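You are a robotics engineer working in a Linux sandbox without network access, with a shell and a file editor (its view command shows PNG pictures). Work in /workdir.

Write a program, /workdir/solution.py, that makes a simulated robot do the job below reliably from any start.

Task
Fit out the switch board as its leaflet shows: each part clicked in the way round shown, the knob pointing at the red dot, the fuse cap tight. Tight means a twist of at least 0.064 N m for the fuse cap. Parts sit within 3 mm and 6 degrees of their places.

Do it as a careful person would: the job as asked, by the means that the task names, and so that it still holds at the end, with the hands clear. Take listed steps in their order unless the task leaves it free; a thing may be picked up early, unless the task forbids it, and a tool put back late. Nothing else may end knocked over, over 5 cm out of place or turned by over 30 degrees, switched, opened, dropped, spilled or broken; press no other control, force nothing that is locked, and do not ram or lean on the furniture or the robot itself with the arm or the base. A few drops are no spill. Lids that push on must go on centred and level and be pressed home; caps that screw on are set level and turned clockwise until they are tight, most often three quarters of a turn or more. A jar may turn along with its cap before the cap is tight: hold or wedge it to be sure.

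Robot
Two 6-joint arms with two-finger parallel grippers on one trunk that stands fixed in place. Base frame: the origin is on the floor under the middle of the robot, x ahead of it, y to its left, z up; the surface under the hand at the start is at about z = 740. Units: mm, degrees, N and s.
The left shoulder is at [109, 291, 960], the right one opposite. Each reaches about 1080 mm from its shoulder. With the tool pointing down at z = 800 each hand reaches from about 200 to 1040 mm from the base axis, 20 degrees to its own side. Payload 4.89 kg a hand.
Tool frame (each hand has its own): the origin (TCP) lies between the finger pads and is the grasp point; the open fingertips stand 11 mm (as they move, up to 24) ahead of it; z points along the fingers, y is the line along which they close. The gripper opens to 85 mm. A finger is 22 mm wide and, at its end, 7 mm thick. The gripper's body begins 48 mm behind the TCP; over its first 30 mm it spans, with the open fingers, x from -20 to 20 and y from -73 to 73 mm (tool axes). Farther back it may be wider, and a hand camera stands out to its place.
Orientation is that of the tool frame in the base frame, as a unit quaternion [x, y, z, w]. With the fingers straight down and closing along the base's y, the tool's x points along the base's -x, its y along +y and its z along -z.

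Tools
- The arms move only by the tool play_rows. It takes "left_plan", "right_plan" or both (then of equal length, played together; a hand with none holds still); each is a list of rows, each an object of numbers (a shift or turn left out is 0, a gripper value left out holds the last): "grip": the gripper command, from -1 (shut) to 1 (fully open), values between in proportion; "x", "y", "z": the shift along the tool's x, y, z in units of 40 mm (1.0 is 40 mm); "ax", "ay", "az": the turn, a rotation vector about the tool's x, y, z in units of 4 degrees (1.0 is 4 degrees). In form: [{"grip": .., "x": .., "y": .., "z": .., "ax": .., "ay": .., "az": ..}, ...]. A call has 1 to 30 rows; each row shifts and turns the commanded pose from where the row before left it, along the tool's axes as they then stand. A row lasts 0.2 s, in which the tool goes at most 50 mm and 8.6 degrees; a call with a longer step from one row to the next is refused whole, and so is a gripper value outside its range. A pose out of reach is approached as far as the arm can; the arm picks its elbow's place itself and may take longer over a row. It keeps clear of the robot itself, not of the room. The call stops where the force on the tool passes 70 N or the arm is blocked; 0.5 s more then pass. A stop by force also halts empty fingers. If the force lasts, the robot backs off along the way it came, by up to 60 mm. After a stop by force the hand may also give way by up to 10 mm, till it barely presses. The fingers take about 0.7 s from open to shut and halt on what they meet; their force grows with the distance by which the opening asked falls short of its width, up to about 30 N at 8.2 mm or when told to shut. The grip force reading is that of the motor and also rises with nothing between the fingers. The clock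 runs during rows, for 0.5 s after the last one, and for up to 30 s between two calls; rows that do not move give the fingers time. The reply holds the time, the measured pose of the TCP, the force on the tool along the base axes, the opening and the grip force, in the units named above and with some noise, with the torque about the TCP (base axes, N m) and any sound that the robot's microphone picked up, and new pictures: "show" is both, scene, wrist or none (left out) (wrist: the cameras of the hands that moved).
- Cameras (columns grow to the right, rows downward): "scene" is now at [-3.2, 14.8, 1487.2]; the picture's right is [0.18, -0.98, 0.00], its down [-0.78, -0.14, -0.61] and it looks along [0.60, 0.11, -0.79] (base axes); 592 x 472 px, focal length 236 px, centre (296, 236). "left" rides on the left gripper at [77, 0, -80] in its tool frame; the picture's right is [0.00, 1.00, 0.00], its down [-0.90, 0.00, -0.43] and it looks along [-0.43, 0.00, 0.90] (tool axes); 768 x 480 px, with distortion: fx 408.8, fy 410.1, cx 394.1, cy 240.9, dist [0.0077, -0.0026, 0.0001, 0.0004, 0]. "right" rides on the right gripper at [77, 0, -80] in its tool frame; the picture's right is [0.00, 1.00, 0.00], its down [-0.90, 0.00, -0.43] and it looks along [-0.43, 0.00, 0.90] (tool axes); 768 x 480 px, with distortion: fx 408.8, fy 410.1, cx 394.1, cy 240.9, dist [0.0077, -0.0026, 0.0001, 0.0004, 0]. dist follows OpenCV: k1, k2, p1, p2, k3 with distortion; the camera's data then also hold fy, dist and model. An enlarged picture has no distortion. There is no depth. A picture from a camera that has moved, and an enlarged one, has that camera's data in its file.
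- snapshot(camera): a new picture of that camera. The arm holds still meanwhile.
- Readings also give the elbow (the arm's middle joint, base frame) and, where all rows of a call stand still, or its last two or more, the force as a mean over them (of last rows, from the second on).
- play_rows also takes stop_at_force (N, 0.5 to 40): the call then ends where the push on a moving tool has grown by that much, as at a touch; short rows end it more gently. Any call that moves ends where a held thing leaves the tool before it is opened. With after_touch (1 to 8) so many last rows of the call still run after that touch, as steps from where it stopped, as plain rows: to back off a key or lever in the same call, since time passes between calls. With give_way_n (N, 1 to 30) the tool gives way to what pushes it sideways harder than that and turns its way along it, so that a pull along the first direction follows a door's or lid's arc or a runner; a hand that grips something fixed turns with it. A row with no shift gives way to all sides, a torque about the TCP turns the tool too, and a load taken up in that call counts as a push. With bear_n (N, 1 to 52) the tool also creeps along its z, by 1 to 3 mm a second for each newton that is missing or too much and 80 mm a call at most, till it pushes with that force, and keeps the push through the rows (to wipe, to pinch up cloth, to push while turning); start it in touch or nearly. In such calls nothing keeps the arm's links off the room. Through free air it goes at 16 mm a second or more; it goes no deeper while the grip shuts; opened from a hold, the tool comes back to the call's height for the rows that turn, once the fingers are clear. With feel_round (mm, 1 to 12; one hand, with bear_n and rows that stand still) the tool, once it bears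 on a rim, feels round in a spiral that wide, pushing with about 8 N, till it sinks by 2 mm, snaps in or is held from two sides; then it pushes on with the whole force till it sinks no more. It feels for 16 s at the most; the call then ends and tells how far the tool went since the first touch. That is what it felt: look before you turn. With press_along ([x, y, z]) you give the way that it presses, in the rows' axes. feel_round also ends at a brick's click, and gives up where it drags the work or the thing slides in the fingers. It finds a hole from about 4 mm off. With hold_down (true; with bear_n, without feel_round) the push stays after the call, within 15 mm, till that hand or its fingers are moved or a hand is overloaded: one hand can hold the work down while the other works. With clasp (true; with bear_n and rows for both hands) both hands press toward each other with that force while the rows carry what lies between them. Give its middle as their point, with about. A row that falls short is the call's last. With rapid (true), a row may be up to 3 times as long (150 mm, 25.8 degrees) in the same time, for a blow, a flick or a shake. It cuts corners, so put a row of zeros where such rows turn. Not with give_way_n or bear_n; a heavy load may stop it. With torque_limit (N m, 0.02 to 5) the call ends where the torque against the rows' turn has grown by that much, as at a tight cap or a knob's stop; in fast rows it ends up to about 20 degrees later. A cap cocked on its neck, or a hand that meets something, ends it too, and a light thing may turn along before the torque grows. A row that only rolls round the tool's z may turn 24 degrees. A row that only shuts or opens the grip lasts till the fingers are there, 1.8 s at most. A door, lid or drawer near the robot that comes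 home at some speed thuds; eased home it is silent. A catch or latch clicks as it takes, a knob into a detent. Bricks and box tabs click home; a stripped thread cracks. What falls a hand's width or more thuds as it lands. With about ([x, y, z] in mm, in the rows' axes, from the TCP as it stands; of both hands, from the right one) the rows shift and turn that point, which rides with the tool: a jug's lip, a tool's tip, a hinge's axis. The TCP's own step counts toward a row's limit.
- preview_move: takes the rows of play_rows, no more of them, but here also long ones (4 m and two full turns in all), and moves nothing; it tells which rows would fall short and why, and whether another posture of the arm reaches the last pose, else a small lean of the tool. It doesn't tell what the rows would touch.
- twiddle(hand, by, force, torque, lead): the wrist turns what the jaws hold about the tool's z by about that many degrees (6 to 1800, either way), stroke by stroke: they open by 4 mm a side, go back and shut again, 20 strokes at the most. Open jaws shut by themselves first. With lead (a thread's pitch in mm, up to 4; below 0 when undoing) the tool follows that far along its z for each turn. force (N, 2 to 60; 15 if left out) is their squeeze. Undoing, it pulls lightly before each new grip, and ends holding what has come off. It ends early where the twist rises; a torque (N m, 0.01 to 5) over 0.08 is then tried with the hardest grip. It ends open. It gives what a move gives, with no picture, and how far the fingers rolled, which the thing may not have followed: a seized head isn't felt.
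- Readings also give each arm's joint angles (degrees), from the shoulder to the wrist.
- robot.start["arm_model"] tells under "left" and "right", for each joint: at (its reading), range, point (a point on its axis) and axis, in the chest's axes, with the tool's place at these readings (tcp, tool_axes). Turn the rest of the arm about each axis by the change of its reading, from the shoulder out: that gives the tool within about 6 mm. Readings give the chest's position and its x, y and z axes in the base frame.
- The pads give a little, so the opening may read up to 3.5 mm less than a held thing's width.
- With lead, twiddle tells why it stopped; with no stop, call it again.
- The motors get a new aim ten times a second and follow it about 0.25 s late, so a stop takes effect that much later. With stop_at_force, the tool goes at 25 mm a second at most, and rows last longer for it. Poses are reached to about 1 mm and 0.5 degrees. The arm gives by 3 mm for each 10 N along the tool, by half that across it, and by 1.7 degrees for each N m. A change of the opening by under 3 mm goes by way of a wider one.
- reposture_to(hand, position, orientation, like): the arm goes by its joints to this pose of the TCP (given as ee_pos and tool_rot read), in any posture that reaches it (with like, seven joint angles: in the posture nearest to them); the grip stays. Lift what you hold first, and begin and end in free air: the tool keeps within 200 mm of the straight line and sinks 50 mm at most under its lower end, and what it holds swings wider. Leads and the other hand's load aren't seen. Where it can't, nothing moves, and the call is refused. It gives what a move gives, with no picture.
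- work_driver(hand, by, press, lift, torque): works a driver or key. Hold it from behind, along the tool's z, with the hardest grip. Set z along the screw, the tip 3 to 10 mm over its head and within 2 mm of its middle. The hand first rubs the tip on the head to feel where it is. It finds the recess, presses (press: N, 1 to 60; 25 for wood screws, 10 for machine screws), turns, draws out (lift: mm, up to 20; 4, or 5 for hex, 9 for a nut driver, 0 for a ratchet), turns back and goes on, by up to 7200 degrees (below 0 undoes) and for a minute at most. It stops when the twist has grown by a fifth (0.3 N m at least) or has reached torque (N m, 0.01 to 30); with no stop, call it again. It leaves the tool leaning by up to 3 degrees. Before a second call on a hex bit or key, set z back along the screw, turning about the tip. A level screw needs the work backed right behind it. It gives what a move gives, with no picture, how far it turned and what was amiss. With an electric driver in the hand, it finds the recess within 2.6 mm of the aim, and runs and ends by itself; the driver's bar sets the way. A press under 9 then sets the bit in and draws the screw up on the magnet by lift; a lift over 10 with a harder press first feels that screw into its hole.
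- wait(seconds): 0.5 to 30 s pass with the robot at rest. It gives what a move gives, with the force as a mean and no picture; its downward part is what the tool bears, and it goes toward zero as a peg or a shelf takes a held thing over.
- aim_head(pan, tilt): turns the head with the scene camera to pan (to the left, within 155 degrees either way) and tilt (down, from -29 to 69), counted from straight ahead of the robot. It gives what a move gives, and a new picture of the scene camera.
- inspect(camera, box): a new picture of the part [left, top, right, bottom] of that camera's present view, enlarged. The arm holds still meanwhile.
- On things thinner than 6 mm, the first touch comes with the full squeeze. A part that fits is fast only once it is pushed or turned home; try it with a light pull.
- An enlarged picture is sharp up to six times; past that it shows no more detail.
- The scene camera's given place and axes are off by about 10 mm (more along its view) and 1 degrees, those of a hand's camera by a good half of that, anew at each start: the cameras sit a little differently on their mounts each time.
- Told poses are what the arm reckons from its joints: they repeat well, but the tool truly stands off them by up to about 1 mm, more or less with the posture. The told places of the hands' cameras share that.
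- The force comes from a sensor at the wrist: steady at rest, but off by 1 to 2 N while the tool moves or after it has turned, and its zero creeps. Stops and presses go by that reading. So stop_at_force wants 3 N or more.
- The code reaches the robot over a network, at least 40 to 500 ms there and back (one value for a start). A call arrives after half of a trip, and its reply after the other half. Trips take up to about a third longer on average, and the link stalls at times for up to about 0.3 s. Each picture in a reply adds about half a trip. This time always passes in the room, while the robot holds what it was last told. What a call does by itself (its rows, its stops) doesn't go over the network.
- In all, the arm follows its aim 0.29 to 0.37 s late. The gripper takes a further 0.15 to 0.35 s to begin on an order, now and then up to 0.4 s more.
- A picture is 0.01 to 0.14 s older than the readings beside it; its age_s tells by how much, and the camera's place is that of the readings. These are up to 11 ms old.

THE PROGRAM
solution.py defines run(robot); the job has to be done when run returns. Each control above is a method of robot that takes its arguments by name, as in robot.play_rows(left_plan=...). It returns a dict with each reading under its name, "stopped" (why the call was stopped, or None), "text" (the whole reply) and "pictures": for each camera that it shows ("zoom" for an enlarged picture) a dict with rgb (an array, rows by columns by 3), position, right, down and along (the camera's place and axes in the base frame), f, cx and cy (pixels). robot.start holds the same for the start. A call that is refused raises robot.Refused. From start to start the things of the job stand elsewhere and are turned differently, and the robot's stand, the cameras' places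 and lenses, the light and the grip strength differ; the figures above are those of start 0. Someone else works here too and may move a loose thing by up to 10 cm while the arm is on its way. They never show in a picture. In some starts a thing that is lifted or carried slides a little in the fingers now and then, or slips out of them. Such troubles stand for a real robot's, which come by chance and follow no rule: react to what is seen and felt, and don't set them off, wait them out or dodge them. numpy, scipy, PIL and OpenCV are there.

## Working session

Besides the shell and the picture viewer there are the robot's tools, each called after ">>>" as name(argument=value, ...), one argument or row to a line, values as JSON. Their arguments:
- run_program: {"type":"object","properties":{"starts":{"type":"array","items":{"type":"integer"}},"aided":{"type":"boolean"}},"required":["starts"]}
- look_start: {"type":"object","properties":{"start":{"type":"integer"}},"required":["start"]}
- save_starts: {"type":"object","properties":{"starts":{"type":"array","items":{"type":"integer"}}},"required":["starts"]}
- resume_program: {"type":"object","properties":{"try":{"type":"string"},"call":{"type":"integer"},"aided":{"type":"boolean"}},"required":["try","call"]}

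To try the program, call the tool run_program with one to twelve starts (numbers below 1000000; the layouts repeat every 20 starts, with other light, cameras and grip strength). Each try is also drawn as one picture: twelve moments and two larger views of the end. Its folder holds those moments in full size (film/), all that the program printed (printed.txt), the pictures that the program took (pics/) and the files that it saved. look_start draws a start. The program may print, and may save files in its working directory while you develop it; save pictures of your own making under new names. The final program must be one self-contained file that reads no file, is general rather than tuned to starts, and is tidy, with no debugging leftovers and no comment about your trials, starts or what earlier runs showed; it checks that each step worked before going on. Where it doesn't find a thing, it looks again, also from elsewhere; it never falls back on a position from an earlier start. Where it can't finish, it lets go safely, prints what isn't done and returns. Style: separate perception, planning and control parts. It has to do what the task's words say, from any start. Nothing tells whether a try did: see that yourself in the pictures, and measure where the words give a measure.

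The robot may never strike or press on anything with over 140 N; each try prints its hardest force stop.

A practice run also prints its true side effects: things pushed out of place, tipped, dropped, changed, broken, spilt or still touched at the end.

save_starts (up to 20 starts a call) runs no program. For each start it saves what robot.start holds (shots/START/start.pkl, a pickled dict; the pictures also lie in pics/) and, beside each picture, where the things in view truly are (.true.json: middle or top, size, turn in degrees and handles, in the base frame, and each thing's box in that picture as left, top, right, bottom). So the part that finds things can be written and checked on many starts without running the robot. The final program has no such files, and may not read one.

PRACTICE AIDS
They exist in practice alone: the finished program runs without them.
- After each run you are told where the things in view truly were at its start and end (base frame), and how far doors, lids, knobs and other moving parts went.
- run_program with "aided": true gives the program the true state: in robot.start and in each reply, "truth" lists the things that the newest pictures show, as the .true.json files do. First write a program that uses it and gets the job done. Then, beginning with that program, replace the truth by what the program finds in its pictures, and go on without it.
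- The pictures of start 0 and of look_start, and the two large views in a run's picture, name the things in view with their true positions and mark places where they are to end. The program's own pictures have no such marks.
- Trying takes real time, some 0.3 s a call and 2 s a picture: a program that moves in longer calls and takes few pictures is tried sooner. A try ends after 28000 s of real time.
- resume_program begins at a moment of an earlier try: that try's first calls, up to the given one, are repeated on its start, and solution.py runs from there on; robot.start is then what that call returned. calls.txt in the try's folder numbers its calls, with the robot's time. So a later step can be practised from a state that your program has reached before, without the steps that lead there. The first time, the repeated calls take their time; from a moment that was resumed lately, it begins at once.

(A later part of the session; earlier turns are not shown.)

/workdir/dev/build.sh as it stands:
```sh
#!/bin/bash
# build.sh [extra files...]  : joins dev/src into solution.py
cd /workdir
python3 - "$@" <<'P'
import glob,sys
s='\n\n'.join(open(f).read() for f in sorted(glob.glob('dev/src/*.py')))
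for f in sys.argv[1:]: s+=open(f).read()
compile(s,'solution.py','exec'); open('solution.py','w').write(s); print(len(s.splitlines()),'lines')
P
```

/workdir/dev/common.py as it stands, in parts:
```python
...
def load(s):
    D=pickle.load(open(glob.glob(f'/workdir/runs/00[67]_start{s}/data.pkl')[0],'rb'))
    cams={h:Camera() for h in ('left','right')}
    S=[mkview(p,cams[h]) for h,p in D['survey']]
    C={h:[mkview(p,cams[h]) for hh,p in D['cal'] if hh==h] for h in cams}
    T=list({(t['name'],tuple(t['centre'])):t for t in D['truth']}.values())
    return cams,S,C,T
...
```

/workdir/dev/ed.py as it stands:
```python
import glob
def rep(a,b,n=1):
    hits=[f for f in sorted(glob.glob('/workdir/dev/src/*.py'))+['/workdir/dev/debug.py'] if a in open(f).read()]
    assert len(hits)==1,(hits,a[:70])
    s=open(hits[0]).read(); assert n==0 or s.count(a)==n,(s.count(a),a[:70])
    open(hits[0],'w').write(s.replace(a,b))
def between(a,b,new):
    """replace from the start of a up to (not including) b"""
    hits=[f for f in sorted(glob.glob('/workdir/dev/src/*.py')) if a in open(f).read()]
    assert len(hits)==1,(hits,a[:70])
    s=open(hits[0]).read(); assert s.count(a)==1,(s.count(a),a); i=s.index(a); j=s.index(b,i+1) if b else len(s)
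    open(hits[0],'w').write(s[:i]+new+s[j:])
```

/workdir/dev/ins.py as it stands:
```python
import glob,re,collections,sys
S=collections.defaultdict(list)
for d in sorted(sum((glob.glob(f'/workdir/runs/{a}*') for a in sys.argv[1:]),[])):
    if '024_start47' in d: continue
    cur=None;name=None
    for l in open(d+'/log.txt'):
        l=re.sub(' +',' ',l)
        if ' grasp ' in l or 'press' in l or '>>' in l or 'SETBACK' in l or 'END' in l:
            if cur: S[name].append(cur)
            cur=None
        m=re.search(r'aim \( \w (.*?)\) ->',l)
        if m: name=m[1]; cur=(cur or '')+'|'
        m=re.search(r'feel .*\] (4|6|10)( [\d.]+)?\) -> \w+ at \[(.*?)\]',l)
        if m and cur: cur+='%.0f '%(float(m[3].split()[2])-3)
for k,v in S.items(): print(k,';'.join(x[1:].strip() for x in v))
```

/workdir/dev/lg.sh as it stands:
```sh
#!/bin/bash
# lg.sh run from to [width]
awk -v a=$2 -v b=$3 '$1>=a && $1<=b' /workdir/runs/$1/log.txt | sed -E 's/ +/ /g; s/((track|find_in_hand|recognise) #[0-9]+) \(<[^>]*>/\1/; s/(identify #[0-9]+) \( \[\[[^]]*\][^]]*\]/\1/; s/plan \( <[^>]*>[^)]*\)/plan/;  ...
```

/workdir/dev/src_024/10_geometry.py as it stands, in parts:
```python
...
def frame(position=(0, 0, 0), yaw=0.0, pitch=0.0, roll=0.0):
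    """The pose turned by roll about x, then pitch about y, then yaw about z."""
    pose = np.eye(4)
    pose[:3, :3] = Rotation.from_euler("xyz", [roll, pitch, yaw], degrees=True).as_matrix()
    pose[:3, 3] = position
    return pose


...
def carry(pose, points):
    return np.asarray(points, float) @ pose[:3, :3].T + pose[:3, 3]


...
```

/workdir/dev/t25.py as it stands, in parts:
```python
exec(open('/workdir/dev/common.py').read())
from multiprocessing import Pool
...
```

```bash
cd /workdir; cat > dev/t26.py <<'P'
exec(open('/workdir/dev/common.py').read())
for d in sorted(glob.glob('runs/'+sys.argv[1])):
    last={}; out=[]
    for f in sorted(glob.glob(d+'/view_*.pkl')):
        for g in pickle.load(open(f,'rb'))[3]:
            nm=g['name']+(str(g['size'][0]) if 'tray' in g['name'] else '')
            if any(w in nm for w in ('leaflet','tray','panel','duster','cloth')):
                c=(*g['centre'][:2],g.get('yaw',0),g.get('tilt',0))
                if nm in last and np.abs(np.subtract(c,last[nm])).max()>1.5 and np.abs(np.subtract(c,last[nm])).max()<170 or (nm not in last and 'leaf' in nm): out.append(f"{f[-7:-4]} {nm[-8:]} {np.int32(c)}"); last[nm]=c
                last.setdefault(nm,c)
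    print(d[5:],out[:8])
P
python3 dev/t26.py '02[2348]*'; dev/lg.sh 028_start58 296 312 200; dev/lg.sh 028_start49 30 62 200 | grep -v find_parts
```

```text
022_start20 ['008  leaflet [890  79 -93   0]']
022_start21 ['002  leaflet [942 -26 -88   0]']
022_start23 ['002  leaflet [951  11 -91   0]']
022_start27 ['011  leaflet [982  87 -90   0]']
023_start24 ['002  leaflet [988 -40 -90   0]']
023_start26 ['014  leaflet [901  38 -90   0]']
023_start28 ['002  leaflet [988  10 -90   0]']
023_start31 ['002  leaflet [882 -18 -90   0]']
023_start34 ['002  leaflet [989 -15 -90   0]']
023_start36 ['014  leaflet [1051  -12  -90    0]']
023_start38 ['014  leaflet [892  48 -90   0]']
023_start39 ['014  leaflet [943  73 -91   0]']
024_start40 ['008  leaflet [890  79 -93   0]']
024_start41 ['002  leaflet [942 -26 -88   0]']
024_start42 ['008  leaflet [893  72 -90   0]']
024_start43 ['002  leaflet [951  11 -91   0]']
024_start45 ['002  leaflet [946   7 -88   0]']
024_start47 ['014  leaflet [982  87 -90   0]', '017 ng panel [693  68 -91   0]']
028_start46 ['014  leaflet [901  38 -90   0]']
028_start49 ['001  leaflet [ 891 -103  -92    0]', '023 ng panel [ 682 -139  -90    0]']
028_start50 ['014  leaflet [1040   57  -90    0]']
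028_start52 ['011  leaflet [941  94 -91   0]']
028_start53 ['008  leaflet [892  67 -87   0]']
028_start55 ['035  leaflet [1043   10  -90    0]']
028_start57 ['011  leaflet [988 110 -90   0]', '035  leaflet [ 950  197 -107   16]', '038 ray250.0 [ 722 -175  -88    0]', '060  leaflet [1004  171  -90    0]', '067  leaflet [988 178 -94   0]', '072  leaflet [986 186 -95   0]']
028_start58 ['014  leaflet [892  48 -90   0]']
296 holds_twist (R 0.11) -> True 
297 >> fit_part ( regulator knob)
297 plan -> (T(regulator knob s-1 w26.9 o38.9 [[ 549.1 -126.6 769.7] y90.8 t0.0] [[663.2 14.6 838.7] y60.1 t0.0]) True) 
299 recognise #47 v61) -> <regulator knob [ 549.3 -126.4 744. ] y-60.6 t0.0 s1.10> TRUE regulator knob d[ 0.3 -0.4 0.5] y-61.0 t0 chkTrue 
299 plan -> (T(regulator knob s-1 w26.9 o38.9 [[ 549.3 -126.4 769.7] y89.4 t0.0] [[663.2 14.6 838.7] y60.1 t0.0]) True) 
301 feel (R [[ 549.3 -126.4 769.7] y89.4 t0.0] 5) -> False at [ 0.4 0.2 -0.1] [-0.2 -0.3 -0.4] F[-0.2, 0.0, -0.5] 
302 SETBACK the fingers shut to 0.0 mm on the regulator knob
302 >> recover ( )
310 confirm_board (<P [628.2 59.6 740.2] y-89.9 t0.0 s1.00> (v62)) -> <P [628. 59.5 740.2] y-89.9 t0.0 s0.84> 
310 find_board #48 ( (v62 v63 v64)) -> None <P [628. 59.5 740.2] y-89.9 t0.0 s0.84> 
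310 find_parts #49 -> (<regulator knob [ 553.5 -185.7 744. ] y-58.6 t0.0 s0.91>) TRUE {('regulator knob', (554.0, -186.0, 751.0), -58.0, 0)} cpu4.7
310 >> fit_part ( regulator knob)
310 plan -> (T(regulator knob s-1 w26.9 o38.9 [[ 553.5 -185.7 769.8] y61.4 t0.0] [[663.1 14.5 838.7] y30.1 t0.0]) True) 
312 recognise #50 v65) -> <regulator knob [ 553.6 -186. 744. ] y-58.4 t0.0 s1.08> TRUE regulator knob d[-0.4 0. 0.5] y-58.0 t0 chkTrue 
312 plan -> (T(regulator knob s-1 w26.9 o38.9 [[ 553.6 -186. 769.7] y61.6 t0.0] [[663.1 14.5 838.7] y30.1 t0.0]) True) 
34 find_panel () -> <P [638. -91.2 740. ] y-89.1 t0.0 s1.00> cpu1.2
34 calibrate #1 ( (v6 v7 v8 v9 v10 v11 v12 v13 v14 v15 v16) <P [638. -91.2 740. ] y-89.1 t0.0 s1.00> 24) -> <P [634.3 -87.6 740. ] y-89.3 t0.0 s0.96> [ 1.6 3.5 -2.4] [0.3 0.4 0.3] lev 0.0 cpu2.4
36 feel (L [[634.3 -87.6 812.8] y54.4 t0.0] 5) -> True at [-0.1 0.5 8.1] [-0.2 0. -0.2] F[-0.4, -0.5, 0.9] 
36 calibrate #2 ( (v6 v7 v8 v9 v10 v11 v12 v13 v14 v15 v16) <P [634.3 -87.6 740. ] y-89.3 t0.0 s0.96> 8) -> <P [634.3 -87.6 740. ] y-89.3 t0.0 s0.96> [ 1.6 3.5 -2.5] [0.3 0.4 0.3] lev -0.1 
49 find_panel () -> <P [627.7 -91.7 740. ] y-89.2 t0.0 s1.00> cpu1.3
49 calibrate #3 ( (v1 v2 v3 v4 v5 v17 v18 v19 v20 v21 v22) <P [627.7 -91.7 740. ] y-89.2 t0.0 s1.00> 24) -> <P [633.1 -87.5 740. ] y-89.4 t0.0 s0.99> [-0.5 8.7 -2.5] [0.4 0.7 0.3] lev 0.0 cpu4.3
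51 feel (R [[633.1 -87.5 812.8] y79.0 t0.0] 5) -> True at [ 0. -0.3 8.6] [ 0.1 -0.2 0.1] F[-0.4, -0.2, 0.7] 
51 calibrate #4 ( (v1 v2 v3 v4 v5 v17 v18 v19 v20 v21 v22) <P [633.1 -87.5 740. ] y-89.4 t0.0 s0.99> 8) -> <P [633.1 -87.5 740. ] y-89.4 t0.0 s0.98> [-0.5 8.9 -3.1] [0.5 0.7 0.3] lev -0.6 
51 find_plate #5 ( (v1 v2 v3 v4 v5 v6 v7 v8 v9 v10 v11 v12 v13 v14 v15 v16 v17 v18 v19 v20 v21 v22)) -> None (<face plate [ 635.6 -412.5 756.4] y83.3 t0.9 s0.64>) cpu1.6
51 find_trays #6 ( (v1 v2 v3 v4 v5 v6 v7 v8 v9 v10 v11 v12 v13 v14 v15 v16 v17 v18 v19 v20 v21 v22)) -> None (<P [633.1 -87.5 740. ] y-89.4 t0.0 s0.98> <leaflet [897.9 -0.2 740.1] y-92.0 t0.1 s0.66> <
51 >> fit_part ( light switch)
51 plan -> (T(light switch s-1 w45 o57 [[600.6 120. 781.9] y103.2 t0.0] [[667.5 -30.8 830.4] y-89.4 t0.0]) True) 
53 recognise #8 v23) -> <light switch [599.5 120.1 744. ] y-256.9 t0.0 s1.08> TRUE light switch d[-0.5 0.1 -0. ] y103.0 t0 chkTrue 
53 plan -> (T(light switch s-1 w45 o57 [[599.5 120.1 781.9] y103.1 t0.0] [[667.5 -30.8 830.4] y-89.4 t0.0]) True) 
55 feel (R [[599.5 120.1 781.9] y103.1 t0.0] 5) -> False at [ 0.5 -0.5 -0.3] [0.2 0. 0.3] F[0.1, 0.1, -0.6] 
56 grasp (R <light switch [-0.6 0. 37.6] y0.0 t180.0 s1.00> 45) -> None 44.8 
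60 find_in_hand #9 v25) -> <light switch [-0.6 -0.3 37.6] y0.0 t179.5 s0.92> slid [-0.1 -0.1 0. ] [0.3 0.4 0. ] TRUE light switch d[-0.7 0.8 0.5] y-89.0 t0 
60 track #10 (v24 v25)) -> <P [621.1 -94.8 740. ] y-86.4 t0.0 s0.22> TRUE P d[-60.9 44.2 0.5] y-90.0 t0 
60 confirm_board (<P [633.1 -87.5 740. ] y-89.4 t0.0 s0.98> (v24 v25)) -> None 
60 SETBACK the P is not where it was seen
60 >> recover ( )
60 >> put_down ( R [[ 438. -109.4 778.6] y-90.0 t0.5])
62 feel (R [[ 438. -109.4 753.6] y-90.0 t0.5] 5) -> True at [ 0. 0. 24.] [-0.2 -0.1 0.1] F[0.5, 0.1, 1.1] 
```

```bash
cd /workdir; for s in 46 49 50 52 53 55 58; do echo $s $(python3 dev/ins.py 028_start$s | tr '\n' ' '); done; grep -h "calibrate #[24]" runs/028*/log.txt | sed -E 's/.*-> //'; dev/lg.sh 028_start49 180 260 230 | grep -E "track|find_in_hand|feel|recogn" | head -24
```

```text
46 light switch 6;14;14;7 fan regulator 6 indicator lamp 19 6 fuse holder 20 6 power switch 6 blank module 6 socket module 5 face plate 16 fuse 8 fuse cap -1 regulator knob 0
49 light switch 6;6;13;6 fan regulator 6 indicator lamp 20 20 |20 6 fuse holder 20 20 |20 20 |22 6 power switch 8 blank module 6 socket module 10 face plate 16 fuse 23 fuse cap 1 regulator knob 7
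50 light switch 6;13;14;13 fan regulator 6 indicator lamp 6 fuse holder 6 power switch 13 blank module 6 socket module 6 face plate 16 fuse 23 fuse cap 0 regulator knob -0
52 light switch 6;15;6;10 fan regulator 6 indicator lamp 5 fuse holder 11 power switch 5 blank module 6 socket module 6 face plate 12 fuse 8 fuse cap 0 regulator knob 1
53 light switch 6;7;7;13 fan regulator 6 indicator lamp 6 fuse holder 21 6 power switch 6 blank module 6 socket module 5 face plate 10 fuse 8 fuse cap -0 regulator knob -0
55 light switch 6;6;7;6 fan regulator 6 indicator lamp 6 fuse holder 6 power switch 5 blank module 20 6 socket module 5 face plate 13 fuse 8 fuse cap 0 regulator knob 0
58 light switch 6;13;13;15 fan regulator 7 indicator lamp 6 fuse holder 6 power switch 6 blank module 6 socket module 6 face plate 16 fuse 23 fuse cap -0 regulator knob 0
<mounting panel [639.   63.9 740. ] y-88.0 t0.0 s0.97> [ 1.3 -0.7  1.8] [ 0.3 -0.4  0.1] lev 0.1 
<mounting panel [640.3  63.  740. ] y-88.0 t0.0 s1.00> [ 8.9  0.7 -5.3] [ 0.7  0.7 -0.3] lev 0.3 
<mounting panel [634.3 -87.6 740. ] y-89.3 t0.0 s0.96> [ 1.6  3.5 -2.5] [0.3 0.4 0.3] lev -0.1 
<mounting panel [633.1 -87.5 740. ] y-89.4 t0.0 s0.98> [-0.5  8.9 -3.1] [0.5 0.7 0.3] lev -0.6 
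<mounting panel [777.1  73.4 740. ] y-90.5 t0.0 s0.97> [-2.7  1.4 -8.6] [ 0.  -0.3 -0.7] lev 0.0 
<mounting panel [777.6  72.8 740. ] y-90.6 t0.0 s0.97> [-0.4  3.5  8.2] [-0.  -0.1 -0.1] lev 0.0 
<mounting panel [713.5  53.7 740. ] y-93.9 t0.0 s1.00> [ 6.7  3.8 -5.7] [ 0.  -0.1  0.3] lev -0.7 
<mounting panel [713.8  55.7 740. ] y-93.9 t0.0 s0.96> [ 1.5 -1.9  4.3] [ 0.3 -0.1  0.7] lev 0.2 
<mounting panel [621.9  53.6 740. ] y-91.2 t0.0 s0.97> [ 1.1 -8.1 10.1] [-0.2 -0.6  0.7] lev -0.4 
<mounting panel [622.   55.2 740. ] y-91.1 t0.0 s0.98> [-2.3  2.3 -5.7] [0.1 0.3 0.1] lev -0.7 
<mounting panel [631.6  61.6 740. ] y-160.7 t0.0 s0.98> [-1.   2.2  4. ] [-0.2 -0.8 -0.3] lev -0.6 
<mounting panel [631.7  62.3 740. ] y-160.9 t0.0 s0.92> [-1.3 -2.   7.7] [-0.1  0.4 -0.4] lev -0.1 
<mounting panel [756.7 107.3 740. ] y-83.6 t0.0 s0.97> [-6.5  0.1 -0.6] [ 0.3  0.3 -0.2] lev -0.2 
<mounting panel [756.4 106.7 740. ] y-83.5 t0.0 s0.94> [  0.6  -0.8 -13.5] [ 0.1 -0.  -0. ] lev -0.3 
<mounting panel [628.7  60.6 740. ] y-90.0 t0.0 s0.96> [-1.2 -8.   7.2] [-0.4 -0.5  0.1] lev 0.3 
<mounting panel [628.1  59.6 740. ] y-90.0 t0.0 s1.00> [ 1.1  1.8 -5.1] [ 0.3  0.5 -0.2] lev -0.2 
181 feel (L [[ 717.1 -179.6 809.7] y-89.5 t0.4] 6 2.50) -> True at [0.1 0.2 9.5] [-0.1 -0.2 -0. ] F[0.5, -0.7, 1.9] 
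186 feel (L [[ 718.2 -183.8 828.8] y-90.0 t0.0] 22.00) -> False at [ 0.6 0.4 10.7] [ 0. -0.2 0. ] F[-2.5, 2.1, 17.6] 
189 recognise #33 v56) -> <indicator lamp [662.7 149.3 744. ] y12.3 t0.0 s1.09> TRUE indicator lamp d[ 0.7 0.3 -0. ] y12.0 t0 chkTrue 
191 feel (L [[662.7 149.3 781.9] y12.3 t0.0] 5) -> False at [ 0.6 0.3 -0.7] [ 0.4 -0.1 0.4] F[0.3, 0.1, 0.6] 
196 find_in_hand #34 v58) -> <indicator lamp [ 1.2 -0.5 37.5] y0.0 t179.4 s0.95> slid [ 0.5 -0.3 0.3] [0.4 0.5 0. ] TRUE indicator lamp d[ 0.7 0.8 -0.7] y90.0 t0 
196 track #35 (v57 v58)) -> <P [ 683. -138.8 740. ] y-89.9 t0.0 s0.85> TRUE P d[ 1. 0.2 10. ] y-90.0 t0 
199 feel (L [[ 647.8 -104.2 809.5] y90.1 t0.6] 6 2.50) -> True at [ 0.6 -0.3 23.2] [ 0. -0.1 0.2] F[-0.5, 0.5, 0.6] 
200 feel (L [[ 648.4 -104.5 809.5] y90.3 t0.6] 10 2.50) -> True at [-0.4 0.3 22.9] [-0. -0. 0.] F[-1.2, 1.1, 1.0] 
203 find_in_hand #36 v60) -> <indicator lamp [ 1.3 -0.7 37.8] y0.0 t179.4 s0.91> slid [ 0.1 -0.2 0.3] [ 0.2 -0.1 0. ] TRUE indicator lamp d[ 0.5 0.9 -0.8] y90.0 t1 
203 track #37 (v59 v60)) -> <P [ 683. -138.6 740. ] y-90.0 t0.0 s0.86> TRUE P d[ 1. 0.4 10. ] y-90.0 t0 
206 feel (L [[ 649.1 -103.8 809.7] y90.1 t0.6] 6 2.50) -> True at [-1. -0.5 22.7] [0.1 0.1 0.3] F[-0.8, 0.3, 0.1] 
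207 feel (L [[ 648.1 -104.3 809.7] y90.4 t0.8] 10 2.50) -> True at [0. 0.6 9.3] [-0.1 -0.1 -0.1] F[-0.9, 0.3, 0.9] 
212 feel (L [[ 648. -104.9 821.7] y90.0 t0.0] 22.00) -> True at [ 0.1 0.3 11.1] [-0.1 0.1 -0.2] F[-0.6, 0.2, 2.2] 
215 recognise #38 v61) -> <fuse holder [428. 0.5 740. ] y-103.8 t0.0 s0.83> TRUE fuse holder d[ 1. 0.5 -0. ] y-104.0 t0 chkTrue 
217 feel (L [[428. 0.5 777.9] y76.2 t0.0] 5) -> False at [ 0. -0.3 -0.5] [ 0.2 -0. 0. ] F[-0.6, 0.1, -0.1] 
222 find_in_hand #39 v63) -> <fuse holder [ 0.1 -0.2 38.2] y-180.0 t178.9 s0.90> slid [ 0. -0.2 0.8] [ 0.1 1.1 -0. ] TRUE fuse holder d[ 0.8 1.1 -0.9] y-90.0 t0 
222 track #40 (v62 v63)) -> <P [ 683. -138.6 740. ] y-90.0 t0.0 s0.83> TRUE P d[ 1.1 0.4 10. ] y-90.0 t0 
225 feel (L [[647.9 -83. 810.2] y89.9 t1.1] 6 2.50) -> True at [ 0.7 0.2 23.5] [ 0. -0.1 0.2] F[0.3, -0.4, 0.6] 
226 feel (L [[648.6 -82.8 810.2] y90.2 t1.1] 10 2.50) -> True at [-0.4 0. 23. ] [ 0. -0.2 -0. ] F[-2.0, 0.9, 0.9] 
229 find_in_hand #41 v65) -> <fuse holder [ 0.1 -0.4 38.3] y-180.0 t178.7 s0.84> slid [-0.1 -0.2 0.1] [0.1 0.1 0. ] TRUE fuse holder d[ 0.4 0.9 -0.7] y-90.0 t1 
229 track #42 (v64 v65)) -> <P [ 683. -138.5 740. ] y-90.0 t0.0 s0.82> TRUE P d[ 1. 0.5 10. ] y-90.0 t0 
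232 feel (L [[649.1 -83.1 810.3] y90.0 t1.3] 6 2.50) -> True at [-0.3 0.3 23.4] [-0.2 0.1 0.2] F[-0.9, 0.6, 1.1] 
233 feel (L [[648.8 -82.8 810.3] y90.2 t1.1] 10 2.50) -> True at [-0.1 0. 23.3] [ 0. -0. -0.] F[-1.6, 0.4, 1.1] 
236 find_in_hand #43 v67) -> <fuse holder [ 0.1 -0.3 38.4] y-180.0 t178.7 s0.90> slid [0. 0.1 0.1] [-0.1 0. -0. ] TRUE fuse holder d[ 0.3 0.6 -0.3] y-90.0 t1 
```

```bash
cd /workdir; python3 - <<'P'
exec(open('dev/ed.py').read())
between('PROBES = [','''

class Job''','''PROBES = [carry(frame(yaw=137.5 * n), (0.65 * np.sqrt(n), 0, 0)) for n in range(12)]    # a spiral
''')
P
ls runs/028_start46 | grep -v -E "^(view|rec)_"; dev/build.sh dev/debug.py
```

```text
calls.txt
film
film.png
log.txt
pics
printed.txt
solution.py
2177 lines
```

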